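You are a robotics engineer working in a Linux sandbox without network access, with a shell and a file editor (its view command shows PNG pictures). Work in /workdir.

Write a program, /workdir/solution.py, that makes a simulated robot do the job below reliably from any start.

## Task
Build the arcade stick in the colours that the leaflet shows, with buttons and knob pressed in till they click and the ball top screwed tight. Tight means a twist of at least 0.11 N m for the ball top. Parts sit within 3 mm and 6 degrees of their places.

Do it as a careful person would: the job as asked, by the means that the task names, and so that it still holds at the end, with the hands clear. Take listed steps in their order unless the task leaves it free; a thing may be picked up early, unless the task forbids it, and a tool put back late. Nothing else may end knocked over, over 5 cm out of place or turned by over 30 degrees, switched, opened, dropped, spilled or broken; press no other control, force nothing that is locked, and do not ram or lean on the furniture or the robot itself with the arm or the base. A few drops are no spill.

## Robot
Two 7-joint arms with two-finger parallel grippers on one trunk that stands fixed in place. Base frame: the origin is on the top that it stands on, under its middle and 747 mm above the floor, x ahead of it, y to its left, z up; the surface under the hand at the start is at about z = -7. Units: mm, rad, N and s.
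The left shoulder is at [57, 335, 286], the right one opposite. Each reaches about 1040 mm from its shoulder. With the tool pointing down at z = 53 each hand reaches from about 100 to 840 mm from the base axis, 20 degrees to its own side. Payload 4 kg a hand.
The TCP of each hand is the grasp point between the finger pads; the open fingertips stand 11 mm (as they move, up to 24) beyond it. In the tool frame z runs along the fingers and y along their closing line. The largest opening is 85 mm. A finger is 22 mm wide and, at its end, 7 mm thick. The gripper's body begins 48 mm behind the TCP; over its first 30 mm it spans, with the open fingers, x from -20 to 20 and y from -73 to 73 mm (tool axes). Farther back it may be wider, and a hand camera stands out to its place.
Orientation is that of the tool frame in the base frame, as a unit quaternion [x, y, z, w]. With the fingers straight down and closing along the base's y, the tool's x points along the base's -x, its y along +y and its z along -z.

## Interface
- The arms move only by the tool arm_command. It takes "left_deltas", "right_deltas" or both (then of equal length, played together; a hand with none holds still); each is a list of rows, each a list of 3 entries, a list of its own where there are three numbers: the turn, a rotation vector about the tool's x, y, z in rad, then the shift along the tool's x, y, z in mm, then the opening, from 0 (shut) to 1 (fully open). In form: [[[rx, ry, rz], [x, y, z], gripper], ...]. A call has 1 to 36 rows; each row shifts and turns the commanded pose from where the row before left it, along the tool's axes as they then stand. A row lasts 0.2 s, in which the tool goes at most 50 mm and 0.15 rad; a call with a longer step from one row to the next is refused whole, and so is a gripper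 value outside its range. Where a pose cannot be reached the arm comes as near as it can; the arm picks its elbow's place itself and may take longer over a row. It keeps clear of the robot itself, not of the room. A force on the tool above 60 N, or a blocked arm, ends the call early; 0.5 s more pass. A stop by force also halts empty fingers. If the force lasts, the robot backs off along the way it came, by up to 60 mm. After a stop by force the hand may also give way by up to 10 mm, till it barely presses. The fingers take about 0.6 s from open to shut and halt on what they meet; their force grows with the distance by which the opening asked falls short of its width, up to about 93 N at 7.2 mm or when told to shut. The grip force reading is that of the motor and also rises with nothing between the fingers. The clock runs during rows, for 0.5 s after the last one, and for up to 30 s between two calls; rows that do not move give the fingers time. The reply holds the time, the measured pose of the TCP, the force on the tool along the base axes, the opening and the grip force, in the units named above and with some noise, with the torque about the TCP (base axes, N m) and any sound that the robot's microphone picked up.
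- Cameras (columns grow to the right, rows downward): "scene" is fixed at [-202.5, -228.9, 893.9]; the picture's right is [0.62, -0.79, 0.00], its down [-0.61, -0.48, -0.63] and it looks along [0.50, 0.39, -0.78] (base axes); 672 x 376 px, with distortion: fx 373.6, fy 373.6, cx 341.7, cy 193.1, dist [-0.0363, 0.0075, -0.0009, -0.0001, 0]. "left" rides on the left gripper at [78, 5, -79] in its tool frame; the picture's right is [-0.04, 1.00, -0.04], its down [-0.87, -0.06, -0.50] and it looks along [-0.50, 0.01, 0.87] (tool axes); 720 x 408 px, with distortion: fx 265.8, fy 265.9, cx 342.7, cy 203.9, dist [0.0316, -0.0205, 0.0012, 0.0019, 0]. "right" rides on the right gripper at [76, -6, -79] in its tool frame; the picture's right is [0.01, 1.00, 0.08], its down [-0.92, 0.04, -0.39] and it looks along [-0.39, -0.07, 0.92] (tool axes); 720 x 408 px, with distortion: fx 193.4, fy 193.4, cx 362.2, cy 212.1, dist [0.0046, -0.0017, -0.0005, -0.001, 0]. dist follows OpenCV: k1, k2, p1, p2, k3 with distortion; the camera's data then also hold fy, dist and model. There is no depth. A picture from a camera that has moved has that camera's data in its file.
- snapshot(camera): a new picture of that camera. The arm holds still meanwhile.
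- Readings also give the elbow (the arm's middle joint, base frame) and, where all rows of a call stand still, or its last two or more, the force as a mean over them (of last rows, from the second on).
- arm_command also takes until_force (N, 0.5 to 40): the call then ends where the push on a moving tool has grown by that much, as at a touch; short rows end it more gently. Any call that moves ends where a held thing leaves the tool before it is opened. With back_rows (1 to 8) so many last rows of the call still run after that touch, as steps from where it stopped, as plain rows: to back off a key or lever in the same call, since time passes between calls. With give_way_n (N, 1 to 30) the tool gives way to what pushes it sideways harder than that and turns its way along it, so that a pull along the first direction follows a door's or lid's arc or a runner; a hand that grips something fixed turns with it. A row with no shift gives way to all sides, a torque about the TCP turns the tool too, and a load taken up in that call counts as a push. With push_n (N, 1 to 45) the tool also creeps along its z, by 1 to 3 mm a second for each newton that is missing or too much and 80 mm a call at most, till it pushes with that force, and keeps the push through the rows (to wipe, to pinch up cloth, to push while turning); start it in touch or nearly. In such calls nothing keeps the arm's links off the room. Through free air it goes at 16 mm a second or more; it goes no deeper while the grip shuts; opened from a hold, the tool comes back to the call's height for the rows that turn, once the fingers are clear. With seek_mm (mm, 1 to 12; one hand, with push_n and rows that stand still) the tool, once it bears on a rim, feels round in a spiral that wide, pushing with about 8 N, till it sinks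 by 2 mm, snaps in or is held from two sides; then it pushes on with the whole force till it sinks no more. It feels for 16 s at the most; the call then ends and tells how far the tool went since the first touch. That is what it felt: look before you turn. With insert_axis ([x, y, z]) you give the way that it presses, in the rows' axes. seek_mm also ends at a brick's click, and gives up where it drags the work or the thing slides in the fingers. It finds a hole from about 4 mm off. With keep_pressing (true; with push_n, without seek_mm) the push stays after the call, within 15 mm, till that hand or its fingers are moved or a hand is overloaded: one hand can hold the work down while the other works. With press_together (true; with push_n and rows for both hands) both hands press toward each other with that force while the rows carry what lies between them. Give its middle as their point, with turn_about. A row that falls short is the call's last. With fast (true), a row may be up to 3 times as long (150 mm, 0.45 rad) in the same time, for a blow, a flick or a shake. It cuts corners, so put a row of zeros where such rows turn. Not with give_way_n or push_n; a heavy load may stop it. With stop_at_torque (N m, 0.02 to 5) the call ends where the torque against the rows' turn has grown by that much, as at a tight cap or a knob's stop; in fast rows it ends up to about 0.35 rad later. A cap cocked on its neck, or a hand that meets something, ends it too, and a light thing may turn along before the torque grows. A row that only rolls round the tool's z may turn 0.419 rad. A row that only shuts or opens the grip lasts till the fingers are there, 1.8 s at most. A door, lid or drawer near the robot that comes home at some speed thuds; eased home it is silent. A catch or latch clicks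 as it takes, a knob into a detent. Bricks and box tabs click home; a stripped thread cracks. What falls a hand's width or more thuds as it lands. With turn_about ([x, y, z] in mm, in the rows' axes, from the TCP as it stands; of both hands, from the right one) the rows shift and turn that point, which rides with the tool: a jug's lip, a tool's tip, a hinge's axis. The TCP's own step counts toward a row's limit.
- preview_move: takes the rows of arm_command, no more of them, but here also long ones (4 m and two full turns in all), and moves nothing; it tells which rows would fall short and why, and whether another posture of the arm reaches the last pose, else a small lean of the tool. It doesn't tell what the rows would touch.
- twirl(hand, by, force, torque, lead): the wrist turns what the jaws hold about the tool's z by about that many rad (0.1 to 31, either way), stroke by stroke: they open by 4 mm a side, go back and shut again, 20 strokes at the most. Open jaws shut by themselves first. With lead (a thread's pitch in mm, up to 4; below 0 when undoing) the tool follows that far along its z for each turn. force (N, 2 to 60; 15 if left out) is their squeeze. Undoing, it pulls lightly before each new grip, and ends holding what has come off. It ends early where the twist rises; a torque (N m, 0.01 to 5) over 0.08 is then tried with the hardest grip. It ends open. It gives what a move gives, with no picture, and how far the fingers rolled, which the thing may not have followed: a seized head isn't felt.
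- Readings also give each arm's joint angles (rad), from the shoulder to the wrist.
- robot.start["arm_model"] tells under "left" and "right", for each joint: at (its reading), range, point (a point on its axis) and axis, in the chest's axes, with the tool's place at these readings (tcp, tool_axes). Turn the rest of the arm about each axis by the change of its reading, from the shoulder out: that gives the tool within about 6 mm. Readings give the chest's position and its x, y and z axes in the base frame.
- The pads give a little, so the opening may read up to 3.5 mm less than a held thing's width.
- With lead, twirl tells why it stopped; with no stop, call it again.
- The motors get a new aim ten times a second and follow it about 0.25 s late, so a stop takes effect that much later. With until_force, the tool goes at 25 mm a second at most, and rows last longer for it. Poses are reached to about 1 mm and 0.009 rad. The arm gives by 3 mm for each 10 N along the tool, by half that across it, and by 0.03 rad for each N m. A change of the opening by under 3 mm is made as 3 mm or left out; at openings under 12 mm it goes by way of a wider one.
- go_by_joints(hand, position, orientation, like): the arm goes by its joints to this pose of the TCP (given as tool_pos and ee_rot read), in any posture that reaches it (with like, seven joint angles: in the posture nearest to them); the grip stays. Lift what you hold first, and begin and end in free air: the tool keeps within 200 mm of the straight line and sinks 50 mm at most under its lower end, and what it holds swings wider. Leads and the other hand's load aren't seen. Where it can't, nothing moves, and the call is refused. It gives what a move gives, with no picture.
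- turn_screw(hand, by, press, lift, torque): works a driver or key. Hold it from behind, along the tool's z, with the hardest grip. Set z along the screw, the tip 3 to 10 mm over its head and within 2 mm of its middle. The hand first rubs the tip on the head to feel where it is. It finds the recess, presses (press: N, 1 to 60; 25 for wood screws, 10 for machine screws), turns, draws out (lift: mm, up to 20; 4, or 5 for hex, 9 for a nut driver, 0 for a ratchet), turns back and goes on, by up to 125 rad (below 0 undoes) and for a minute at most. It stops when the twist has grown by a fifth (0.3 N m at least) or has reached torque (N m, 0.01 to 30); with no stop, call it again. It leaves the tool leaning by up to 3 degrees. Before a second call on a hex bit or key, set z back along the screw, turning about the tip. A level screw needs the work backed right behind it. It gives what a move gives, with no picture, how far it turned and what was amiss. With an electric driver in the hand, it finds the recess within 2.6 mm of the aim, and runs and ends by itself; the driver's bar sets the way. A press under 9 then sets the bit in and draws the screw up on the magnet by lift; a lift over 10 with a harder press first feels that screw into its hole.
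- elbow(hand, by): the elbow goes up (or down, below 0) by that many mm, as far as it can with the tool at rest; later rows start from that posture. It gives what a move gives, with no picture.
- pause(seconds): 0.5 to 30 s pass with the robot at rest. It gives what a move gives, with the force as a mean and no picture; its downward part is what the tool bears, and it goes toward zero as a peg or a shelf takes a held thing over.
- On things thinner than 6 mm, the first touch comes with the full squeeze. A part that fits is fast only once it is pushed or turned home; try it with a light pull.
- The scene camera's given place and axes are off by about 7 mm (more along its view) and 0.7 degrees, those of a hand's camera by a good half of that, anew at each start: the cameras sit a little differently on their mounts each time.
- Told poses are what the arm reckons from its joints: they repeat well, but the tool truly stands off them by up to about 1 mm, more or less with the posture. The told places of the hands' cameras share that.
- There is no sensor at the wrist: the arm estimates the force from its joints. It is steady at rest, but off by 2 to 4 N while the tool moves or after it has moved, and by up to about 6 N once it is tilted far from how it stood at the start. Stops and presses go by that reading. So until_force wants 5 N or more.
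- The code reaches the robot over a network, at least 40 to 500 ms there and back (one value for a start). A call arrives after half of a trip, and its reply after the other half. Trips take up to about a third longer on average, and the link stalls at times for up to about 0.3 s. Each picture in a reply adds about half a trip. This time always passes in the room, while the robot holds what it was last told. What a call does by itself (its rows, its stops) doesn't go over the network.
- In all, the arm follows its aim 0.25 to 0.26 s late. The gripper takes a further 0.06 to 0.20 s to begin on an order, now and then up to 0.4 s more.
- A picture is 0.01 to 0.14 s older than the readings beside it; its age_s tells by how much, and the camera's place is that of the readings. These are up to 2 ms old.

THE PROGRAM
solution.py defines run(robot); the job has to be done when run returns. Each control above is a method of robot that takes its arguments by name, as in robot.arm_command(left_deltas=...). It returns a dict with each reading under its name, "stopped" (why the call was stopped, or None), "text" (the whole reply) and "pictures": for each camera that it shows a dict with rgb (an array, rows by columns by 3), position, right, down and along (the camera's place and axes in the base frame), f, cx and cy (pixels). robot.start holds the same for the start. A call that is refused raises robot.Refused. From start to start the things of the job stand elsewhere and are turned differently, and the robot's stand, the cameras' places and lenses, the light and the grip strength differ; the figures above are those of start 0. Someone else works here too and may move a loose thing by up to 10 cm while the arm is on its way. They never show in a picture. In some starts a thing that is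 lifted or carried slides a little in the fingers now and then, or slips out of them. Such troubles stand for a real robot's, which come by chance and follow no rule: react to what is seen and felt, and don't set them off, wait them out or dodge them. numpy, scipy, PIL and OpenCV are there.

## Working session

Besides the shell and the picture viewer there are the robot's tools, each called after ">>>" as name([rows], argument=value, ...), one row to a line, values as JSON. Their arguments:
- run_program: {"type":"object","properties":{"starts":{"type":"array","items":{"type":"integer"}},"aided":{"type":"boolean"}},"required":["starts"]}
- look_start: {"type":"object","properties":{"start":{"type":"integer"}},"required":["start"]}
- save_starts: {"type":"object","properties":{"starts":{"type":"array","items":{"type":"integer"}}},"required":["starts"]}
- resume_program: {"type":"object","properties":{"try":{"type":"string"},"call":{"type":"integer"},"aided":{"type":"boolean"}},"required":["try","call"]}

Start 0 reads:
t: 0.0
left_tool_pos: [433.4, 614.7, 244.3]
left_ee_rot: [-0.002, 1.0, -0.001, 0.001]
left_force: [0.0, 0.0, 0.0]
left_wrist_torque: [0.0, 0.0, 0.0]
left_width: 85.2
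left_finger_force: 0.1
left_joint angles: [-0.543, 0.431, 0.169, 1.513, -0.079, 1.203, -2.419]
left_elbow: [209.1, 426.1, 667.9]
right_tool_pos: [375.4, 10.9, 318.4]
right_ee_rot: [-0.001, 1.0, 0.0, 0.0]
right_force: [0.0, 0.0, 0.0]
right_wrist_torque: [0.0, 0.0, 0.0]
right_width: 85.2
right_finger_force: 0.0
right_joint angles: [0.822, 0.375, 0.002, 1.354, 0.0, 1.412, 2.321]
right_elbow: [169.2, -221.0, 677.1]
chest position: [-0.0, -0.1, 285.9]
chest axes: [[1.0, -0.0002, 0.0], [0.0002, 1.0, 0.0], [0.0, 0.0, 1.0]]
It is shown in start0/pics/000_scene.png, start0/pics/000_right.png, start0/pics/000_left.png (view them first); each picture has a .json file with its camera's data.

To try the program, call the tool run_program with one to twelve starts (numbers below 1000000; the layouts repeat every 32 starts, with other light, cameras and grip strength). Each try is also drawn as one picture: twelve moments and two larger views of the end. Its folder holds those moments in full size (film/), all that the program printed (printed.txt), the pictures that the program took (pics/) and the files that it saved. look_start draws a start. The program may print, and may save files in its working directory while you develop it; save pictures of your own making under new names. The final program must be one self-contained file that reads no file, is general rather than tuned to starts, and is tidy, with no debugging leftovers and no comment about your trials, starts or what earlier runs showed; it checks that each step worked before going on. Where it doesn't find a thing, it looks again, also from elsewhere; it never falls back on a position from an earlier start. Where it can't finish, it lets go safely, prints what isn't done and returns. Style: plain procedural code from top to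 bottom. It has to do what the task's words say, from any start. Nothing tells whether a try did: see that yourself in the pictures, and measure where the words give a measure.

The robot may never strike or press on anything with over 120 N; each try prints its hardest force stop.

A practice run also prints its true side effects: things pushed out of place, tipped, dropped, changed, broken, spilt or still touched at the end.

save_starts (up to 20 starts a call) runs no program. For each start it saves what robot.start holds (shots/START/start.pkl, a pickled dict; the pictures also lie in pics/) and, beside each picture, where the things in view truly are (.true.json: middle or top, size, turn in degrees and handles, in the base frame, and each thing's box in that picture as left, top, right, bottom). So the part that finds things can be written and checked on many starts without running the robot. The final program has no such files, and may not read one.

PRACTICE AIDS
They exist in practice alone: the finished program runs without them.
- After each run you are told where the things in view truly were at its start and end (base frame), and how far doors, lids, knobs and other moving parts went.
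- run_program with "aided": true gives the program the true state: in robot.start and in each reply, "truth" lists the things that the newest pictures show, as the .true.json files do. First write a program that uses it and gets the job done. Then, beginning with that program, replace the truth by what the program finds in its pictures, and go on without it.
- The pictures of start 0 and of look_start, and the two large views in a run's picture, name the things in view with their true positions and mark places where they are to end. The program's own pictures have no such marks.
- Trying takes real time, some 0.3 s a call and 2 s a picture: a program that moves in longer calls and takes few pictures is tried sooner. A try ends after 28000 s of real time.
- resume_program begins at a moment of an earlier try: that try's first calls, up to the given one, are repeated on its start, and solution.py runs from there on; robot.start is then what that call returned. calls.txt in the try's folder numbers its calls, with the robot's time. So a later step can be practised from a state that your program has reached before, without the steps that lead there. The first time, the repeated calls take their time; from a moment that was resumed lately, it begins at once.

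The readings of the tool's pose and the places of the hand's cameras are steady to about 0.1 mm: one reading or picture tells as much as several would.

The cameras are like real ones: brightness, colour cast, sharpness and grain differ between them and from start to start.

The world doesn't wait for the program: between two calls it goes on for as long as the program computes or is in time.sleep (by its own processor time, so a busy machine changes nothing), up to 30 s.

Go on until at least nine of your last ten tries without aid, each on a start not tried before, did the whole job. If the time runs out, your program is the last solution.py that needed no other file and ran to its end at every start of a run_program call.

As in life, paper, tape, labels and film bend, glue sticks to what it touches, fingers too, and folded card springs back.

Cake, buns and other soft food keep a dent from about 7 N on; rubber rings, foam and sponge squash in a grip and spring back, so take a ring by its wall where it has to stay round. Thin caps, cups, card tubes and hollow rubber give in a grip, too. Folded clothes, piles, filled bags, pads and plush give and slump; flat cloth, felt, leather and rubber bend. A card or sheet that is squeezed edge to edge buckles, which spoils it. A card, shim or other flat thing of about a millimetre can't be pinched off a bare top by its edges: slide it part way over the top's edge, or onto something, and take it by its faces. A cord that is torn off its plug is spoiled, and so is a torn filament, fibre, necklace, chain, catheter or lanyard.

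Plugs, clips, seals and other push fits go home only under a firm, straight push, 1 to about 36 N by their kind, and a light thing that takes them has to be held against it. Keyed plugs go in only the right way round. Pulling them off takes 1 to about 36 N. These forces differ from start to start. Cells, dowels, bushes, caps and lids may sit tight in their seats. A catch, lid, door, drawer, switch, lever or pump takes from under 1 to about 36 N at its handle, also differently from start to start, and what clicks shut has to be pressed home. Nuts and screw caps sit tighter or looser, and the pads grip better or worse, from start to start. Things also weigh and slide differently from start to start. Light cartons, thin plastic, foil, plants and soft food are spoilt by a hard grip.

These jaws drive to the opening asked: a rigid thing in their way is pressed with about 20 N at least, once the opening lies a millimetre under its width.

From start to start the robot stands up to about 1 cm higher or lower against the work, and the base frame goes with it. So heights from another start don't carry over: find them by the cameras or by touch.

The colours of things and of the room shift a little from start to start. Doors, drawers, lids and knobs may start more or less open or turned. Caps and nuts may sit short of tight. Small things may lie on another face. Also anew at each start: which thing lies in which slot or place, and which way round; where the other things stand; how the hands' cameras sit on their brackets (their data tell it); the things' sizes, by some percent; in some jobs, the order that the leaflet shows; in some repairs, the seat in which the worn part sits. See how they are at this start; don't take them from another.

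```bash
cd /workdir; ls -laR . | head -50; cat start0/pics/*.json; nproc; python3 -c "import cv2, scipy, numpy; print(cv2.__version__, scipy.__version__, numpy.__version__)"
```

```text
.:
total 16
drwxr-xr-x  4 agent agent 4096 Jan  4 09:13 .
drwxr-xr-x 22 root  root  4096 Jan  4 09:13 ..
drwxr-xr-x  2 agent agent 4096 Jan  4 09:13 pics
drwxr-xr-x  3 agent agent 4096 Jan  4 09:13 start0

./pics:
total 8
drwxr-xr-x 2 agent agent 4096 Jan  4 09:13 .
drwxr-xr-x 4 agent agent 4096 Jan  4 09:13 ..

./start0:
total 12
drwxr-xr-x 3 agent agent 4096 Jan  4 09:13 .
drwxr-xr-x 4 agent agent 4096 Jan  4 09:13 ..
drwxr-xr-x 2 agent agent 4096 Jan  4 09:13 pics

./start0/pics:
total 1248
drwxr-xr-x 2 agent agent   4096 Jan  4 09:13 .
drwxr-xr-x 3 agent agent   4096 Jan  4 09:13 ..
-rw-r--r-- 1 agent agent    273 Jan  1  1970 000_left.json
-rw-r--r-- 1 agent agent 396575 Jan  1  1970 000_left.png
-rw-r--r-- 1 agent agent    272 Jan  1  1970 000_right.json
-rw-r--r-- 1 agent agent 450694 Jan  1  1970 000_right.png
-rw-r--r-- 1 agent agent    277 Jan  1  1970 000_scene.json
-rw-r--r-- 1 agent agent 403408 Jan  1  1970 000_scene.png
{"position": [355.3, 617.4, 322.9], "right": [0.0389, 0.9985, 0.0384], "down": [0.8657, -0.0529, 0.4977], "along": [0.4989, 0.0139, -0.8666], "f": 265.8, "cx": 342.7, "cy": 203.9, "fy": 265.9, "dist": [0.0316, -0.0205, 0.0012, 0.0019, 0], "model": "radial", "age_s": 0.026}{"position": [300.4, 5.3, 398.3], "right": [-0.0157, 0.9967, -0.0798], "down": [0.919, 0.0459, 0.3916], "along": [0.394, -0.0673, -0.9166], "f": 193.4, "cx": 362.2, "cy": 212.1, "fy": 193.4, "dist": [0.0046, -0.0017, -0.0005, -0.001, 0], "model": "radial", "age_s": 0.019}{"position": [-202.5, -228.9, 893.9], "right": [0.6181, -0.7861, 0.0], "down": [-0.6097, -0.4795, -0.6311], "along": [0.4961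, 0.3901, -0.7757], "f": 373.6, "cx": 341.7, "cy": 193.1, "fy": 373.6, "dist": [-0.0363, 0.0075, -0.0009, -0.0001, 0], "model": "radial", "age_s": 0.038}2
4.12.0 1.16.1 2.3.5
```

View /workdir/start0/pics/000_scene.png

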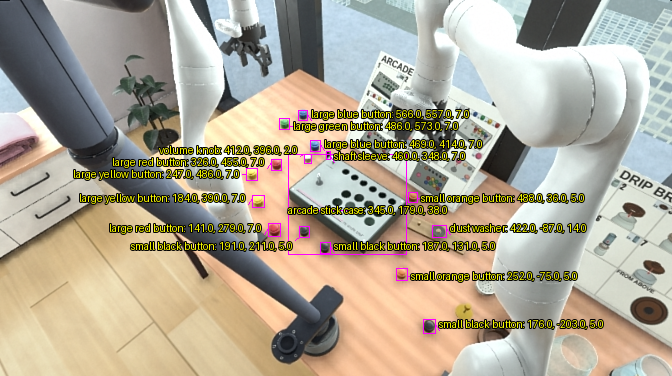

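View /workdir/start0/pics/000_right.png

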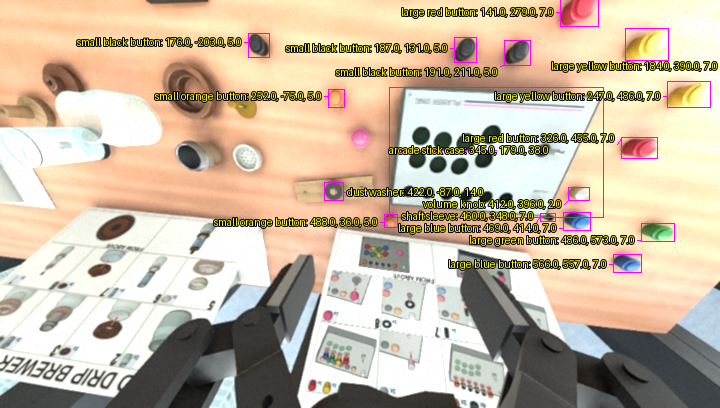

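View /workdir/start0/pics/000_left.png

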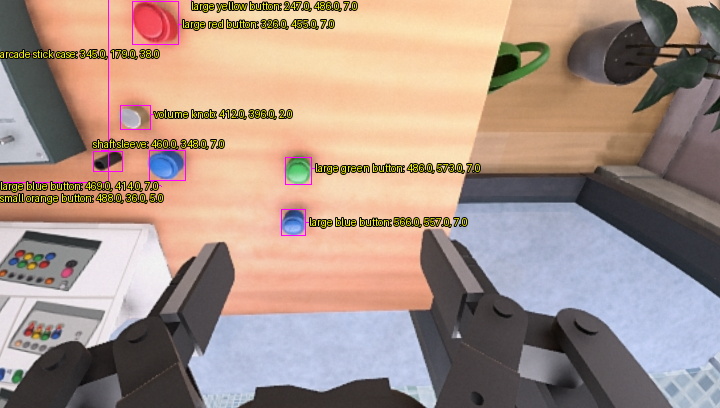

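>>> save_starts(starts=[0,1,2,3,4,5,6,7,8,9,10,11,12,13,14,15])

```text
shots/0: start.pkl, pics/000_scene.true.json, pics/000_right.true.json, pics/000_left.true.json
shots/1: start.pkl, pics/000_scene.true.json, pics/000_right.true.json, pics/000_left.true.json
shots/2: start.pkl, pics/000_scene.true.json, pics/000_right.true.json, pics/000_left.true.json
shots/3: start.pkl, pics/000_scene.true.json, pics/000_right.true.json, pics/000_left.true.json
shots/4: start.pkl, pics/000_scene.true.json, pics/000_right.true.json, pics/000_left.true.json
shots/5: start.pkl, pics/000_scene.true.json, pics/000_right.true.json, pics/000_left.true.json
shots/6: start.pkl, pics/000_scene.true.json, pics/000_right.true.json, pics/000_left.true.json
shots/7: start.pkl, pics/000_scene.true.json, pics/000_right.true.json, pics/000_left.true.json
shots/8: start.pkl, pics/000_scene.true.json, pics/000_right.true.json, pics/000_left.true.json
shots/9: start.pkl, pics/000_scene.true.json, pics/000_right.true.json, pics/000_left.true.json
shots/10: start.pkl, pics/000_scene.true.json, pics/000_right.true.json, pics/000_left.true.json
shots/11: start.pkl, pics/000_scene.true.json, pics/000_right.true.json, pics/000_left.true.json
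shots/12: start.pkl, pics/000_scene.true.json, pics/000_right.true.json, pics/000_left.true.json
shots/13: start.pkl, pics/000_scene.true.json, pics/000_right.true.json, pics/000_left.true.json
shots/14: start.pkl, pics/000_scene.true.json, pics/000_right.true.json, pics/000_left.true.json
shots/15: start.pkl, pics/000_scene.true.json, pics/000_right.true.json, pics/000_left.true.json
```

>>> look_start(start=1)

```text
t: 0.0
left_tool_pos: [459.2, 32.2, 248.2]
left_ee_rot: [0.0, 1.0, 0.0, 0.0]
left_force: [0.0, 0.0, 0.0]
left_wrist_torque: [0.0, 0.0, 0.0]
left_width: 85.2
left_finger_force: 0.1
left_joint angles: [0.543, 0.501, -0.154, 1.391, 0.077, 1.253, 2.44]
left_elbow: [234.9, 229.9, 655.0]
right_tool_pos: [366.6, -277.1, 349.7]
right_ee_rot: [0.0, 1.0, 0.0, 0.0]
right_force: [0.0, 0.0, 0.0]
right_wrist_torque: [0.0, 0.0, 0.0]
right_width: 85.2
right_finger_force: 0.0
right_joint angles: [2.025, -0.536, 1.23, 1.747, 0.501, 1.588, 2.306]
right_elbow: [160.9, -513.9, 651.1]
chest position: [-0.0, 0.0, 285.7]
chest axes: [[1.0, 0.0, 0.0], [0.0, 1.0, 0.0], [0.0, 0.0, 1.0]]
pictures: runs/002_start1/pics/000_scene.png, runs/002_start1/pics/000_right.png, runs/002_start1/pics/000_left.png
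```

```bash
cd /workdir; ls -R shots/0; cat shots/0/pics/000_scene.true.json; echo; python3 -c "
import pickle
s=pickle.load(open('shots/0/start.pkl','rb'))
for k,v in s.items():
    if k=='pictures':
        for c,p in v.items(): print(c,{a:(b if a!='rgb' else b.shape) for a,b in p.items()})
    else: print(k,v)
"
```

```text
shots/0:
pics
start.pkl

shots/0/pics:
000_left.json
000_left.png
000_left.true.json
000_right.json
000_right.png
000_right.true.json
000_scene.json
000_scene.png
000_scene.true.json
{"time_s": 0.0, "things": [{"name": "arcade stick case", "centre": [345.0, 179.0, 38.0], "size": [291.0, 196.0, 91.0], "yaw": -92.0, "tilt": 0, "foot_top_z": [-7.0, 84.0], "box": [288, 154, 406, 254]}, {"name": "shaft sleeve", "centre": [460.0, 348.0, 7.0], "size": [14.0, 14.0, 29.0], "yaw": 178.0, "tilt": 0, "foot_top_z": [-7.0, 22.0], "box": [326, 151, 330, 159]}, {"name": "dust washer", "centre": [422.0, -87.0, 14.0], "size": [38.0, 38.0, 2.0], "yaw": 97.0, "tilt": 0, "foot_top_z": [13.0, 15.0], "box": [432, 225, 446, 237]}, {"name": "large red button", "centre": [326.0, 455.0, 7.0], "size": [33.0, 33.0, 28.0], "yaw": -59.0, "tilt": 0, "foot_top_z": [-7.0, 21.0], "box": [271, 159, 281, 170]}, {"name": "large yellow button", "centre": [247.0, 486.0, 7.0], "size": [33.0, 33.0, 28.0], "yaw": -147.0, "tilt": 0, "foot_top_z": [-7.0, 21.0], "box": [246, 168, 257, 180]}, {"name": "large blue button", "centre": [469.0, 414.0, 7.0], "size": [33.0, 33.0, 28.0], "yaw": 171.0, "tilt": 0, "foot_top_z": [-7.0, 21.0], "box": [310, 140, 320, 151]}, {"name": "large blue button", "centre": [566.0, 557.0, 7.0], "size": [33.0, 33.0, 28.0], "yaw": 108.0, "tilt": 0, "foot_top_z": [-7.0, 21.0], "box": [298, 110, 307, 120]}, {"name": "large green button", "centre": [486.0, 573.0, 7.0], "size":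 [33.0, 33.0, 28.0], "yaw": 93.0, "tilt": 0, "foot_top_z": [-7.0, 21.0], "box": [279, 118, 289, 129]}, {"name": "large yellow button", "centre": [184.0, 390.0, 7.0], "size": [33.0, 33.0, 28.0], "yaw": -71.0, "tilt": 0, "foot_top_z": [-7.0, 21.0], "box": [252, 195, 264, 207]}, {"name": "large red button", "centre": [141.0, 279.0, 7.0], "size": [33.0, 33.0, 28.0], "yaw": -173.0, "tilt": 0, "foot_top_z": [-7.0, 21.0], "box": [268, 223, 280, 236]}, {"name": "small orange button", "centre": [252.0, -75.0, 5.0], "size": [27.0, 27.0, 25.0], "yaw": -45.0, "tilt": 0, "foot_top_z": [-7.0, 18.0], "box": [396, 268, 407, 280]}, {"name": "small black button", "centre": [191.0, 211.0, 5.0], "size": [27.0, 27.0, 25.0], "yaw": -130.0, "tilt": 0, "foot_top_z": [-7.0, 18.0], "box": [299, 226, 309, 237]}, {"name": "small black button", "centre": [187.0, 131.0, 5.0], "size": [27.0, 27.0, 25.0], "yaw": 173.0, "tilt": 0, "foot_top_z": [-7.0, 18.0], "box": [320, 242, 330, 253]}, {"name": "small black button", "centre": [176.0, -203.0, 5.0], "size": [27.0, 27.0, 25.0], "yaw": -54.0, "tilt": 0, "foot_top_z": [-7.0, 18.0], "box": [423, 319, 435, 333]}, {"name": "small orange button", "centre": [488.0, 36.0, 5.0], "size": [27.0, 27.0, 25.0], "yaw": 177.0, "tilt": 0, "foot_top_z": [-7.0, 18.0], "box": [408, 192, 417, 202]}, {"name": "volume knob", "centre": [412.0, 396.0, 2.0], "size": [22.0, 22.0, 18.0], "yaw": -134.0, "tilt": 0, "foot_top_z": [-7.0, 11.0], "box": [304, 154, 311, 163]}]}
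stopped None
text t: 0.0
left_tool_pos: [433.4, 614.7, 244.3]
left_ee_rot: [-0.002, 1.0, -0.001, 0.001]
left_force: [0.0, 0.0, 0.0]
left_wrist_torque: [0.0, 0.0, 0.0]
left_width: 85.2
left_finger_force: 0.1
left_joint angles: [-0.543, 0.431, 0.169, 1.513, -0.079, 1.203, -2.419]
left_elbow: [209.1, 426.1, 667.9]
right_tool_pos: [375.4, 10.9, 318.4]
right_ee_rot: [-0.001, 1.0, 0.0, 0.0]
right_force: [0.0, 0.0, 0.0]
right_wrist_torque: [0.0, 0.0, 0.0]
right_width: 85.2
right_finger_force: 0.0
right_joint angles: [0.822, 0.375, 0.002, 1.354, 0.0, 1.412, 2.321]
right_elbow: [169.2, -221.0, 677.1]
chest position: [-0.0, -0.1, 285.9]
chest axes: [[1.0, -0.0002, 0.0], [0.0002, 1.0, 0.0], [0.0, 0.0, 1.0]]
t 0.0
left_tool_pos [433.4, 614.7, 244.3]
left_ee_rot [-0.002, 1.0, -0.001, 0.001]
left_force [0.0, 0.0, 0.0]
left_wrist_torque [0.0, 0.0, 0.0]
left_width 85.2
left_finger_force 0.1
left_joint angles [-0.543, 0.431, 0.169, 1.513, -0.079, 1.203, -2.419]
left_elbow [209.1, 426.1, 667.9]
right_tool_pos [375.4, 10.9, 318.4]
right_ee_rot [-0.001, 1.0, 0.0, 0.0]
right_force [0.0, 0.0, 0.0]
right_wrist_torque [0.0, 0.0, 0.0]
right_width 85.2
right_finger_force 0.0
right_joint angles [0.822, 0.375, 0.002, 1.354, 0.0, 1.412, 2.321]
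right_elbow [169.2, -221.0, 677.1]
chest position [-0.0, -0.1, 285.9]
chest axes [[1.0, -0.0002, 0.0], [0.0002, 1.0, 0.0], [0.0, 0.0, 1.0]]
scene {'position': array([-202.5, -228.9,  893.9]), 'right': array([ 0.6181, -0.7861,  0.    ]), 'down': array([-0.6097, -0.4795, -0.6311]), 'along': array([ 0.4961,  0.3901, -0.7757]), 'f': 373.6, 'cx': 341.7, 'cy': 193.1, 'fy': 373.6, 'dist': array([-0.0363,  0.0075, -0.0009, -0.0001,  0.    ]), 'model': 'radial', 'age_s': 0.038, 'rgb': (376, 672, 3)}
right {'position': array([300.4,   5.3, 398.3]), 'right': array([-0.0157,  0.9967, -0.0798]), 'down': array([0.919 , 0.0459, 0.3916]), 'along': array([ 0.394 , -0.0673, -0.9166]), 'f': 193.4, 'cx': 362.2, 'cy': 212.1, 'fy': 193.4, 'dist': array([ 0.0046, -0.0017, -0.0005, -0.001 ,  0.    ]), 'model': 'radial', 'age_s': 0.019, 'rgb': (408, 720, 3)}
left {'position': array([355.3, 617.4, 322.9]), 'right': array([0.0389, 0.9985, 0.0384]), 'down': array([ 0.8657, -0.0529,  0.4977]), 'along': array([ 0.4989,  0.0139, -0.8666]), 'f': 265.8, 'cx': 342.7, 'cy': 203.9, 'fy': 265.9, 'dist': array([ 0.0316, -0.0205,  0.0012,  0.0019,  0.    ]), 'model': 'radial', 'age_s': 0.026, 'rgb': (408, 720, 3)}
arm_model {'left': {'at': [-0.54245, 0.43127, 0.16947, 1.51407, -0.07837, 1.20166, -2.41972], 'range': [[-3.05433, 3.05433], [-2.19911, 2.19911], [-3.05433, 3.05433], [0.03491, 2.53073], [-3.05433, 3.05433], [-2.04204, 2.04204], [-3.05433, 3.05433]], 'point': [[60.0, 330.0, -128.3], [57.2, 334.6, 0.0], [129.3, 385.5, 191.1], [208.7, 426.0, 381.8], [358.4, 550.0, 306.3], [432.6, 615.3, 268.2], [433.1, 614.9, 100.8]], 'axis': [[0.0, 0.0, -1.0], [-0.5163, 0.8564, 0.0], [0.3581, 0.2159, 0.9084], [-0.6402, 0.765, 0.0705], [0.6989, 0.618, -0.3599], [-0.6632, 0.7485, -0.0026], [0.0024, -0.0013, -1.0]], 'slides':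 [False, False, False, False, False, False, False], 'tcp': [433.4, 614.8, -41.3], 'tool_axes': [[-1.0, -0.0031, -0.0024], [-0.0031, 1.0, -0.0013], [0.0024, -0.0013, -1.0]]}, 'right': {'at': [0.8224, 0.37455, 0.00157, 1.3549, -0.00052, 1.41197, 2.32181], 'range': [[-3.05433, 3.05433], [-2.19911, 2.19911], [-3.05433, 3.05433], [0.03491, 2.53073], [-3.05433, 3.05433], [-2.04204, 2.04204], [-3.05433, 3.05433]], 'point': [[60.0, -330.0, -128.3], [63.9, -333.7, 0.0], [121.0, -281.6, 195.8], [168.7, -220.9, 391.6], [304.3, -65.9, 358.7], [375.4, 10.8, 342.0], [375.3, 10.9, 174.5]], 'axis': [[0.0, 0.0, 1.0], [-0.7328, 0.6804, 0.0], [-0.2489, -0.2681, -0.9307], [-0.7319, 0.6815, -0.0006], [-0.673, -0.7226, 0.1579], [-0.7318, 0.6815, 0.0], [-0.0002, -0.0002, 1.0]], 'slides': [False, False, False, False, False, False, False], 'tcp': [375.4, 10.9, 32.5], 'tool_axes': [[-1.0, -0.0012, -0.0002], [-0.0012, 1.0, 0.0002], [0.0002, 0.0002, -1.0]]}}
```

View /workdir/runs/002_start1/pics/000_scene.png

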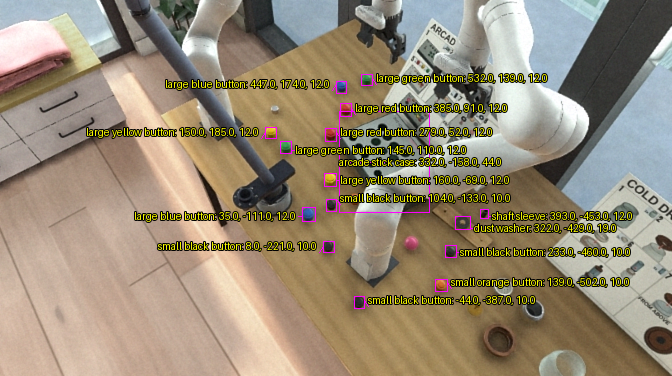

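View /workdir/runs/002_start1/pics/000_right.png

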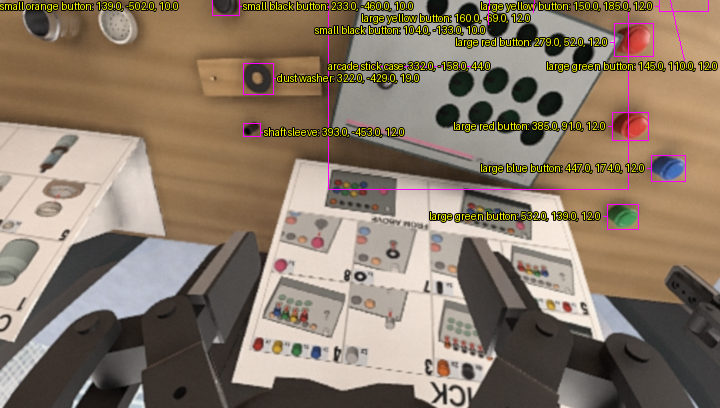

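>>> save_starts(starts=[16,17,18,19,20,21,22,23,24,25,26,27,28,29,30,31])

```text
shots/16: start.pkl, pics/000_scene.true.json, pics/000_right.true.json, pics/000_left.true.json
shots/17: start.pkl, pics/000_scene.true.json, pics/000_right.true.json, pics/000_left.true.json
shots/18: start.pkl, pics/000_scene.true.json, pics/000_right.true.json, pics/000_left.true.json
shots/19: start.pkl, pics/000_scene.true.json, pics/000_right.true.json, pics/000_left.true.json
shots/20: start.pkl, pics/000_scene.true.json, pics/000_right.true.json, pics/000_left.true.json
shots/21: start.pkl, pics/000_scene.true.json, pics/000_right.true.json, pics/000_left.true.json
shots/22: start.pkl, pics/000_scene.true.json, pics/000_right.true.json, pics/000_left.true.json
shots/23: start.pkl, pics/000_scene.true.json, pics/000_right.true.json, pics/000_left.true.json
shots/24: start.pkl, pics/000_scene.true.json, pics/000_right.true.json, pics/000_left.true.json
shots/25: start.pkl, pics/000_scene.true.json, pics/000_right.true.json, pics/000_left.true.json
shots/26: start.pkl, pics/000_scene.true.json, pics/000_right.true.json, pics/000_left.true.json
shots/27: start.pkl, pics/000_scene.true.json, pics/000_right.true.json, pics/000_left.true.json
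shots/28: start.pkl, pics/000_scene.true.json, pics/000_right.true.json, pics/000_left.true.json
shots/29: start.pkl, pics/000_scene.true.json, pics/000_right.true.json, pics/000_left.true.json
shots/30: start.pkl, pics/000_scene.true.json, pics/000_right.true.json, pics/000_left.true.json
shots/31: start.pkl, pics/000_scene.true.json, pics/000_right.true.json, pics/000_left.true.json
```

```bash
cd /workdir; mkdir -p dev; cat > dev/survey.py <<'E'
import pickle, json, numpy as np, cv2
ims=[]
for s in range(32):
    st=pickle.load(open(f'shots/{s}/start.pkl','rb'))
    things={}
    for c in ['scene','left','right']:
        for t in json.load(open(f'shots/{s}/pics/000_{c}.true.json'))['things']:
            things[(t['name'],tuple(t['centre']))]=t
    print('== start',s,'L',st['left_tool_pos'],'R',st['right_tool_pos'],'n',len(things), 'scene',st['pictures']['scene']['position'], [round(st['pictures'][c]['f']) for c in ['scene','left','right']])
    for t in things.values():
        if 'button' not in t['name'] or t['tilt']!=0:
            print('   ',t['name'],t['centre'],t['size'],t['yaw'],t['tilt'],t['foot_top_z'], {k:v for k,v in t.items() if k not in('name','centre','size','yaw','tilt','foot_top_z','box')})
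    from collections import Counter
    print('   ',dict(Counter(t['name'].replace(' button','') for t in things.values() if 'button' in t['name'])), set(tuple(t['size']) for t in things.values() if 'button' in t['name']))
    im=st['pictures']['scene']['rgb'].copy()
    cv2.putText(im,str(s),(5,25),0,0.9,(255,0,0),2)
    ims.append(im)
for k in range(0,32,8):
    g=np.vstack([np.hstack(ims[k+2*i:k+2*i+2]) for i in range(4)])
    cv2.imwrite(f'dev/scenes{k}.png',g[:,:,::-1])
E
python3 dev/survey.py
```

```text
== start 0 L [433.4, 614.7, 244.3] R [375.4, 10.9, 318.4] n 16 scene [-202.5 -228.9  893.9] [374, 266, 193]
    arcade stick case [345.0, 179.0, 38.0] [291.0, 196.0, 91.0] -92.0 0 [-7.0, 84.0] {}
    shaft sleeve [460.0, 348.0, 7.0] [14.0, 14.0, 29.0] 178.0 0 [-7.0, 22.0] {}
    dust washer [422.0, -87.0, 14.0] [38.0, 38.0, 2.0] 97.0 0 [13.0, 15.0] {}
    volume knob [412.0, 396.0, 2.0] [22.0, 22.0, 18.0] -134.0 0 [-7.0, 11.0] {}
    {'large red': 2, 'large yellow': 2, 'large blue': 2, 'large green': 1, 'small orange': 2, 'small black': 3} {(33.0, 33.0, 28.0), (27.0, 27.0, 25.0)}
== start 1 L [459.2, 32.2, 248.2] R [366.6, -277.1, 349.7] n 16 scene [-372.7 -630.2 1193. ] [478, 234, 285]
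    arcade stick case [332.0, -158.0, 44.0] [300.0, 203.0, 94.0] 74.0 0 [-3.0, 91.0] {}
    shaft sleeve [393.0, -453.0, 12.0] [14.0, 14.0, 30.0] -115.0 0 [-3.0, 27.0] {}
    dust washer [322.0, -429.0, 19.0] [39.0, 39.0, 2.0] 90.0 0 [18.0, 20.0] {}
    {'large red': 2, 'large yellow': 2, 'large green': 2, 'large blue': 2, 'small orange': 1, 'small black': 4} {(28.0, 28.0, 26.0), (34.0, 34.0, 29.0)}
== start 2 L [451.9, 82.5, 333.6] R [462.7, -285.9, 297.6] n 16 scene [ -53.7 -104.2  977.6] [451, 252, 274]
    arcade stick case [218.0, -21.0, 44.0] [284.0, 192.0, 89.0] -175.0 0 [-1.0, 88.0] {}
    shaft sleeve [201.0, -237.0, 14.0] [13.0, 13.0, 28.0] -64.0 0 [-1.0, 28.0] {}
    dust washer [357.0, -349.0, 20.0] [37.0, 37.0, 2.0] 101.0 0 [19.0, 21.0] {}
    {'large red': 2, 'large yellow': 2, 'large green': 2, 'large blue': 2, 'small orange': 1, 'small black': 4} {(27.0, 27.0, 24.0), (32.0, 32.0, 27.0)}
== start 3 L [445.2, 115.7, 260.8] R [483.4, -248.9, 292.8] n 16 scene [-219.6 -321.   930.6] [503, 260, 251]
    arcade stick case [349.0, -34.0, 38.0] [284.0, 192.0, 89.0] -100.0 0 [-6.0, 83.0] {}
    shaft sleeve [299.0, -342.0, 8.0] [13.0, 13.0, 28.0] 67.0 0 [-6.0, 22.0] {}
    dust washer [384.0, -286.0, 14.0] [37.0, 37.0, 2.0] -105.0 0 [13.0, 15.0] {}
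    {'large yellow': 2, 'large blue': 2, 'large green': 2, 'large red': 2, 'small orange': 2, 'small black': 3} {(27.0, 27.0, 25.0), (33.0, 33.0, 27.0)}
== start 4 L [375.7, -15.7, 355.0] R [443.5, -505.0, 291.1] n 16 scene [ -41.4  -60.5 1107.5] [513, 168, 157]
    arcade stick case [327.0, -87.0, 46.0] [300.0, 203.0, 94.0] -88.0 0 [-1.0, 93.0] {}
    shaft sleeve [479.0, -149.0, 14.0] [14.0, 14.0, 30.0] -71.0 0 [-1.0, 29.0] {}
    dust washer [385.0, -343.0, 20.0] [39.0, 39.0, 2.0] 98.0 0 [19.0, 21.0] {}
    {'large red': 2, 'large yellow': 2, 'large green': 2, 'large blue': 2, 'small orange': 1, 'small black': 4} {(28.0, 28.0, 26.0), (34.0, 34.0, 29.0)}
== start 5 L [375.8, 15.3, 278.9] R [447.5, -309.1, 328.5] n 16 scene [ -633.9 -1260.7  1067.9] [493, 268, 209]
    arcade stick case [316.0, -66.0, 38.0] [284.0, 192.0, 89.0] -90.0 0 [-7.0, 82.0] {}
    shaft sleeve [134.0, -194.0, 8.0] [13.0, 13.0, 28.0] 92.0 0 [-7.0, 22.0] {}
    dust washer [372.0, -320.0, 14.0] [37.0, 37.0, 2.0] 82.0 0 [13.0, 15.0] {}
    {'large red': 2, 'large blue': 2, 'large green': 2, 'large yellow': 2, 'small orange': 1, 'small black': 4} {(27.0, 27.0, 24.0), (32.0, 32.0, 27.0)}
== start 6 L [421.5, 184.1, 316.0] R [463.7, -283.7, 331.4] n 16 scene [-242.8  361.1  821.7] [368, 222, 185]
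    arcade stick case [350.0, -118.0, 41.0] [292.0, 198.0, 92.0] -88.0 0 [-5.0, 87.0] {}
    shaft sleeve [176.0, -227.0, 10.0] [14.0, 14.0, 29.0] 147.0 0 [-5.0, 24.0] {}
    dust washer [411.0, -367.0, 16.0] [38.0, 38.0, 2.0] 78.0 0 [15.0, 17.0] {}
    {'large red': 2, 'large yellow': 2, 'large green': 2, 'large blue': 2, 'small orange': 1, 'small black': 4} {(33.0, 33.0, 28.0), (27.0, 27.0, 25.0)}
== start 7 L [375.9, 10.0, 244.8] R [391.5, -489.5, 294.0] n 16 scene [  59.8 -856.2  845.6] [382, 248, 233]
    arcade stick case [377.0, -153.0, 38.0] [272.0, 184.0, 85.0] -91.0 0 [-4.0, 81.0] {}
    shaft sleeve [484.0, -335.0, 9.0] [13.0, 13.0, 27.0] -87.0 0 [-4.0, 23.0] {}
    dust washer [394.0, -417.0, 15.0] [36.0, 36.0, 2.0] 115.0 0 [14.0, 16.0] {}
    {'large yellow': 2, 'large blue': 2, 'large green': 2, 'large red': 2, 'small orange': 1, 'small black': 4} {(26.0, 26.0, 23.0), (31.0, 31.0, 26.0)}
== start 8 L [425.0, 177.8, 317.7] R [490.5, -233.7, 248.9] n 16 scene [  26.8  -83.5 1086.2] [418, 214, 165]
    arcade stick case [331.0, -47.0, 38.0] [275.0, 186.0, 86.0] -89.0 0 [-5.0, 82.0] {}
    shaft sleeve [468.0, -230.0, 9.0] [13.0, 13.0, 28.0] 169.0 0 [-5.0, 23.0] {}
    dust washer [383.0, -340.0, 15.0] [36.0, 36.0, 2.0] 77.0 0 [14.0, 16.0] {}
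    {'large red': 2, 'large yellow': 2, 'large green': 2, 'large blue': 2, 'small orange': 1, 'small black': 4} {(31.0, 31.0, 27.0), (26.0, 26.0, 24.0)}
== start 9 L [375.1, 26.5, 277.2] R [370.2, -273.6, 323.4] n 16 scene [  90.8 -101.4 1083.2] [478, 182, 252]
    arcade stick case [320.0, -151.0, 45.0] [300.0, 202.0, 94.0] -83.0 0 [-2.0, 92.0] {}
    shaft sleeve [241.0, -456.0, 13.0] [14.0, 14.0, 30.0] 16.0 0 [-2.0, 28.0] {}
    dust washer [398.0, -406.0, 19.0] [39.0, 39.0, 2.0] -93.0 0 [18.0, 20.0] {}
    {'large yellow': 2, 'large blue': 2, 'large green': 2, 'large red': 2, 'small orange': 1, 'small black': 4} {(28.0, 28.0, 26.0), (34.0, 34.0, 29.0)}
== start 10 L [436.9, 143.0, 296.7] R [461.2, -287.5, 319.6] n 16 scene [-107.7 -471.6  934. ] [462, 214, 209]
    arcade stick case [278.0, -94.0, 37.0] [288.0, 194.0, 90.0] 19.0 0 [-8.0, 82.0] {}
    shaft sleeve [255.0, -259.0, 6.0] [13.0, 13.0, 29.0] -124.0 0 [-8.0, 21.0] {}
    dust washer [412.0, -312.0, 13.0] [38.0, 38.0, 2.0] 97.0 0 [12.0, 14.0] {}
    {'large yellow': 2, 'large blue': 2, 'large green': 2, 'large red': 2, 'small orange': 1, 'small black': 4} {(33.0, 33.0, 28.0), (27.0, 27.0, 25.0)}
== start 11 L [423.7, 547.1, 328.0] R [376.1, 14.3, 306.4] n 16 scene [-90.2 998.3 811.1] [381, 181, 263]
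    arcade stick case [329.0, 257.0, 42.0] [278.0, 188.0, 87.0] -90.0 0 [-2.0, 85.0] {}
    shaft sleeve [303.0, 80.0, 12.0] [13.0, 13.0, 28.0] -90.0 0 [-2.0, 26.0] {}
    dust washer [359.0, -12.0, 18.0] [36.0, 36.0, 2.0] -112.0 0 [17.0, 19.0] {}
    {'large red': 2, 'large blue': 2, 'large green': 2, 'large yellow': 2, 'small orange': 1, 'small black': 4} {(26.0, 26.0, 24.0), (32.0, 32.0, 27.0)}
== start 12 L [484.2, 246.4, 241.4] R [409.6, -209.0, 347.5] n 16 scene [-235.9 -631.  1127.6] [488, 231, 173]
    arcade stick case [300.0, 12.0, 37.0] [282.0, 190.0, 88.0] -92.0 0 [-7.0, 81.0] {}
    shaft sleeve [431.0, 172.0, 7.0] [13.0, 13.0, 28.0] 153.0 0 [-7.0, 21.0] {}
    dust washer [361.0, -292.0, 13.0] [37.0, 37.0, 2.0] 84.0 0 [12.0, 14.0] {}
    {'large red': 2, 'large yellow': 2, 'large green': 2, 'large blue': 2, 'small orange': 1, 'small black': 4} {(26.0, 26.0, 24.0), (32.0, 32.0, 27.0)}
== start 13 L [377.9, 504.5, 319.6] R [373.8, 44.0, 332.2] n 16 scene [-195.1 -240.1  895.2] [395, 235, 301]
    arcade stick case [303.0, 163.0, 37.0] [286.0, 193.0, 90.0] -88.0 0 [-8.0, 82.0] {}
    shaft sleeve [118.0, 60.0, 6.0] [13.0, 13.0, 29.0] -133.0 0 [-8.0, 20.0] {}
    dust washer [414.0, -128.0, 12.0] [38.0, 38.0, 2.0] 79.0 0 [11.0, 13.0] {}
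    {'large red': 2, 'large blue': 2, 'large green': 2, 'large yellow': 2, 'small orange': 1, 'small black': 4} {(33.0, 33.0, 28.0), (27.0, 27.0, 25.0)}
== start 14 L [426.5, 173.2, 300.2] R [416.7, -194.6, 337.4] n 16 scene [  38.9  125.7 1093.6] [460, 204, 207]
    arcade stick case [227.0, -21.0, 43.0] [288.0, 195.0, 90.0] 170.0 0 [-2.0, 88.0] {}
    shaft sleeve [462.0, -343.0, 12.0] [14.0, 14.0, 29.0] 1.0 0 [-2.0, 27.0] {}
    dust washer [323.0, -250.0, 19.0] [38.0, 38.0, 2.0] 91.0 0 [18.0, 20.0] {}
    {'large red': 2, 'large yellow': 2, 'large green': 2, 'large blue': 2, 'small orange': 1, 'small black': 4} {(33.0, 33.0, 28.0), (27.0, 27.0, 25.0)}
== start 15 L [412.4, 457.8, 334.8] R [375.2, 25.5, 347.8] n 16 scene [149.3 947.7 933.7] [392, 202, 189]
    arcade stick case [343.0, 366.0, 37.0] [289.0, 195.0, 91.0] 87.0 0 [-8.0, 83.0] {}
    shaft sleeve [163.0, 407.0, 6.0] [14.0, 14.0, 29.0] 142.0 0 [-8.0, 21.0] {}
    dust washer [286.0, 50.0, 13.0] [38.0, 38.0, 2.0] 113.0 0 [12.0, 14.0] {}
    {'large red': 2, 'large blue': 2, 'large green': 2, 'large yellow': 2, 'small orange': 1, 'small black': 4} {(33.0, 33.0, 28.0), (27.0, 27.0, 25.0)}
== start 16 L [535.8, 90.2, 265.7] R [394.4, -374.1, 292.8] n 16 scene [-187.  -671.4  771.3] [492, 151, 161]
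    arcade stick case [334.0, -79.0, 45.0] [296.0, 200.0, 93.0] -91.0 0 [-1.0, 92.0] {}
    shaft sleeve [206.0, -349.0, 14.0] [14.0, 14.0, 30.0] -170.0 0 [-1.0, 29.0] {}
    dust washer [398.0, -342.0, 20.0] [39.0, 39.0, 2.0] 93.0 0 [19.0, 21.0] {}
    {'large red': 2, 'large blue': 2, 'large green': 2, 'large yellow': 2, 'small orange': 1, 'small black': 4} {(34.0, 34.0, 29.0), (28.0, 28.0, 25.0)}
== start 17 L [499.0, 563.6, 253.7] R [371.6, 56.1, 324.9] n 16 scene [-116.6 -357.6  938.1] [497, 190, 210]
    arcade stick case [280.0, 255.0, 37.0] [269.0, 182.0, 84.0] -83.0 0 [-5.0, 79.0] {}
    shaft sleeve [353.0, -110.0, 8.0] [13.0, 13.0, 27.0] -113.0 0 [-5.0, 22.0] {}
    dust washer [285.0, -11.0, 14.0] [35.0, 35.0, 2.0] 95.0 0 [13.0, 15.0] {}
    volume knob [31.0, 248.0, 3.0] [20.0, 20.0, 17.0] 102.0 0 [-5.0, 11.0] {}
    {'large red': 2, 'large green': 2, 'large blue': 1, 'large yellow': 1, 'small orange': 2, 'small black': 4} {(25.0, 25.0, 23.0), (31.0, 31.0, 26.0)}
== start 18 L [424.6, 176.4, 250.4] R [489.6, -237.1, 308.6] n 16 scene [ -24.8  -13.3 1170.6] [479, 212, 255]
    arcade stick case [339.0, -13.0, 41.0] [298.0, 202.0, 94.0] 103.0 0 [-6.0, 88.0] {}
    shaft sleeve [490.0, 32.0, 9.0] [14.0, 14.0, 30.0] 133.0 0 [-6.0, 24.0] {}
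    dust washer [289.0, -299.0, 16.0] [39.0, 39.0, 2.0] 82.0 0 [15.0, 17.0] {}
    {'large red': 2, 'large blue': 2, 'large green': 2, 'large yellow': 2, 'small orange': 1, 'small black': 4} {(28.0, 28.0, 26.0), (34.0, 34.0, 29.0)}
== start 19 L [458.4, 293.3, 306.3] R [448.4, -101.0, 318.6] n 16 scene [-385.8  831.2 1171.7] [498, 174, 265]
    arcade stick case [244.0, 96.0, 34.0] [273.0, 185.0, 86.0] -85.0 0 [-9.0, 77.0] {}
    shaft sleeve [103.0, -221.0, 5.0] [13.0, 13.0, 27.0] -102.0 0 [-9.0, 18.0] {}
    dust washer [338.0, -147.0, 11.0] [36.0, 36.0, 2.0] 105.0 0 [10.0, 12.0] {}
    {'large red': 2, 'large blue': 2, 'large green': 2, 'large yellow': 2, 'small orange': 1, 'small black': 4} {(26.0, 26.0, 24.0), (31.0, 31.0, 26.0)}
== start 20 L [444.1, 119.5, 333.1] R [459.2, -291.7, 291.0] n 16 scene [-189.5 -517.6  822.8] [363, 269, 183]
    arcade stick case [274.0, -92.0, 42.0] [274.0, 185.0, 86.0] -90.0 0 [-1.0, 85.0] {}
    shaft sleeve [413.0, -104.0, 13.0] [13.0, 13.0, 27.0] 40.0 0 [-1.0, 26.0] {}
    dust washer [288.0, -331.0, 19.0] [36.0, 36.0, 2.0] 92.0 0 [18.0, 20.0] {}
    {'large red': 2, 'large yellow': 2, 'large green': 2, 'large blue': 2, 'small orange': 1, 'small black': 4} {(26.0, 26.0, 24.0), (31.0, 31.0, 26.0)}
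== start 21 L [423.9, 178.0, 295.2] R [438.8, -137.4, 324.3] n 16 scene [-408.5  915.3 1457.2] [513, 182, 272]
    arcade stick case [341.0, 96.0, 46.0] [302.0, 204.0, 95.0] -91.0 0 [-1.0, 94.0] {}
    shaft sleeve [362.0, -318.0, 14.0] [14.0, 14.0, 30.0] -32.0 0 [-1.0, 29.0] {}
    dust washer [396.0, -159.0, 21.0] [40.0, 40.0, 2.0] -111.0 0 [20.0, 22.0] {}
    {'large red': 2, 'large yellow': 2, 'large green': 2, 'large blue': 2, 'small orange': 1, 'small black': 4} {(28.0, 28.0, 26.0), (35.0, 35.0, 29.0)}
== start 22 L [541.9, -33.0, 323.5] R [453.0, -482.3, 258.5] n 16 scene [ -105.5 -1151.5   844.8] [498, 215, 256]
    arcade stick case [374.0, -71.0, 38.0] [272.0, 184.0, 85.0] -92.0 0 [-5.0, 80.0] {}
    shaft sleeve [279.0, -368.0, 9.0] [13.0, 13.0, 27.0] 156.0 0 [-5.0, 22.0] {}
    dust washer [371.0, -405.0, 15.0] [36.0, 36.0, 2.0] -90.0 0 [14.0, 16.0] {}
    {'large yellow': 2, 'large green': 2, 'large blue': 2, 'large red': 1, 'small orange': 2, 'small black': 4} {(26.0, 26.0, 23.0), (31.0, 31.0, 26.0)}
== start 23 L [465.0, 437.9, 300.2] R [375.5, -29.7, 325.0] n 16 scene [   3.3   96.9 1140.9] [498, 220, 193]
    arcade stick case [364.0, 13.0, 40.0] [290.0, 196.0, 91.0] -92.0 0 [-6.0, 85.0] {}
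    shaft sleeve [121.0, -38.0, 9.0] [14.0, 14.0, 29.0] -67.0 0 [-6.0, 23.0] {}
    dust washer [335.0, -286.0, 15.0] [38.0, 38.0, 2.0] -92.0 0 [14.0, 16.0] {}
    {'large red': 2, 'large yellow': 2, 'large green': 2, 'large blue': 2, 'small orange': 1, 'small black': 4} {(33.0, 33.0, 28.0), (27.0, 27.0, 25.0)}
== start 24 L [388.9, 246.5, 328.6] R [453.8, -74.8, 341.1] n 16 scene [-148.1  463.6  878.5] [457, 221, 173]
    arcade stick case [363.0, -77.0, 42.0] [300.0, 203.0, 94.0] -177.0 0 [-5.0, 89.0] {}
    shaft sleeve [576.0, -416.0, 10.0] [14.0, 14.0, 30.0] 99.0 0 [-5.0, 25.0] {}
    dust washer [383.0, -383.0, 17.0] [39.0, 39.0, 2.0] 66.0 0 [16.0, 18.0] {}
    {'large yellow': 2, 'large blue': 2, 'large green': 2, 'large red': 2, 'small orange': 1, 'small black': 4} {(28.0, 28.0, 26.0), (34.0, 34.0, 29.0)}
== start 25 L [443.6, 525.4, 294.0] R [375.9, -27.6, 294.4] n 16 scene [691.4 919.4 887.6] [398, 166, 183]
    arcade stick case [397.0, 302.0, 40.0] [283.0, 191.0, 89.0] 178.0 0 [-5.0, 84.0] {}
    shaft sleeve [290.0, -60.0, 17.0] [13.0, 13.0, 28.0] -79.0 0 [3.0, 31.0] {}
    dust washer [334.0, -6.0, 16.0] [37.0, 37.0, 2.0] 41.0 0 [15.0, 17.0] {}
    {'large red': 2, 'large yellow': 2, 'large green': 2, 'large blue': 2, 'small orange': 2, 'small black': 3} {(26.0, 26.0, 24.0), (32.0, 32.0, 27.0)}
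== start 26 L [375.6, 265.6, 340.1] R [447.8, -104.4, 312.1] n 16 scene [-259.  -437.9  761.6] [437, 253, 186]
    arcade stick case [309.0, 157.0, 41.0] [275.0, 186.0, 86.0] -83.0 0 [-2.0, 85.0] {}
    shaft sleeve [400.0, -40.0, 12.0] [13.0, 13.0, 27.0] 137.0 0 [-2.0, 26.0] {}
    dust washer [471.0, -28.0, 18.0] [36.0, 36.0, 2.0] 101.0 0 [17.0, 19.0] {}
    {'large red': 2, 'large yellow': 2, 'large green': 2, 'large blue': 2, 'small orange': 1, 'small black': 4} {(31.0, 31.0, 27.0), (26.0, 26.0, 24.0)}
== start 27 L [373.9, -42.9, 345.0] R [435.2, -451.4, 257.7] n 16 scene [-116.8   -2.4 1085.5] [365, 230, 262]
    arcade stick case [265.0, -146.0, 40.0] [277.0, 187.0, 87.0] -89.0 0 [-4.0, 83.0] {}
    shaft sleeve [405.0, -239.0, 10.0] [13.0, 13.0, 28.0] -95.0 0 [-4.0, 24.0] {}
    dust washer [353.0, -409.0, 16.0] [36.0, 36.0, 2.0] 83.0 0 [15.0, 17.0] {}
    {'large red': 2, 'large blue': 2, 'large green': 2, 'large yellow': 2, 'small orange': 1, 'small black': 4} {(26.0, 26.0, 24.0), (32.0, 32.0, 27.0)}
== start 28 L [547.1, 486.9, 250.3] R [376.6, -6.3, 257.4] n 16 scene [ -25.1  923.5 1130.6] [493, 253, 268]
    arcade stick case [325.0, 44.0, 46.0] [295.0, 199.0, 93.0] -10.0 0 [0.0, 92.0] {}
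    shaft sleeve [173.0, -128.0, 15.0] [14.0, 14.0, 29.0] -149.0 0 [0.0, 29.0] {}
    dust washer [393.0, -183.0, 21.0] [39.0, 39.0, 2.0] 75.0 0 [20.0, 22.0] {}
    {'large red': 2, 'large blue': 2, 'large green': 2, 'large yellow': 2, 'small orange': 1, 'small black': 4} {(34.0, 34.0, 28.0), (28.0, 28.0, 25.0)}
== start 29 L [520.6, 350.5, 280.2] R [442.9, -125.2, 308.3] n 16 scene [-325.9 -619.2 1150.1] [498, 193, 246]
    arcade stick case [293.0, 70.0, 35.0] [275.0, 186.0, 86.0] -91.0 0 [-8.0, 79.0] {}
    dust washer [308.0, -179.0, 12.0] [36.0, 36.0, 2.0] 84.0 0 [11.0, 13.0] {}
    volume knob [198.0, 262.0, 1.0] [21.0, 21.0, 17.0] -132.0 0 [-8.0, 9.0] {}
    {'large red': 2, 'large yellow': 2, 'large green': 2, 'large blue': 1, 'small orange': 2, 'small black': 4} {(26.0, 26.0, 24.0), (32.0, 32.0, 27.0)}
== start 30 L [451.4, -86.5, 294.4] R [448.3, -604.3, 259.5] n 16 scene [ -200.8 -1261.9   865.3] [493, 172, 208]
    arcade stick case [295.0, -190.0, 39.0] [299.0, 202.0, 94.0] -92.0 0 [-8.0, 85.0] {}
    shaft sleeve [438.0, -361.0, 7.0] [14.0, 14.0, 30.0] -113.0 0 [-8.0, 21.0] {}
    dust washer [323.0, -474.0, 13.0] [39.0, 39.0, 2.0] 85.0 0 [12.0, 14.0] {}
    volume knob [237.0, 28.0, 1.0] [23.0, 23.0, 19.0] -158.0 0 [-8.0, 10.0] {}
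    {'large green': 2, 'large yellow': 2, 'large blue': 1, 'large red': 1, 'small orange': 2, 'small black': 4} {(28.0, 28.0, 26.0), (34.0, 34.0, 29.0)}
== start 31 L [538.3, 73.2, 334.5] R [445.2, -311.7, 292.1] n 16 scene [-617.  -908.5  839.7] [498, 222, 285]
    arcade stick case [290.0, -21.0, 41.0] [276.0, 187.0, 87.0] -88.0 0 [-3.0, 84.0] {}
    shaft sleeve [82.0, -180.0, 11.0] [13.0, 13.0, 28.0] -37.0 0 [-3.0, 25.0] {}
    dust washer [360.0, -310.0, 17.0] [36.0, 36.0, 2.0] 100.0 0 [16.0, 18.0] {}
    volume knob [368.0, 163.0, 6.0] [21.0, 21.0, 17.0] -179.0 0 [-3.0, 14.0] {}
    {'large red': 2, 'large green': 1, 'large blue': 2, 'large yellow': 1, 'small orange': 2, 'small black': 4} {(26.0, 26.0, 24.0), (32.0, 32.0, 27.0)}
```

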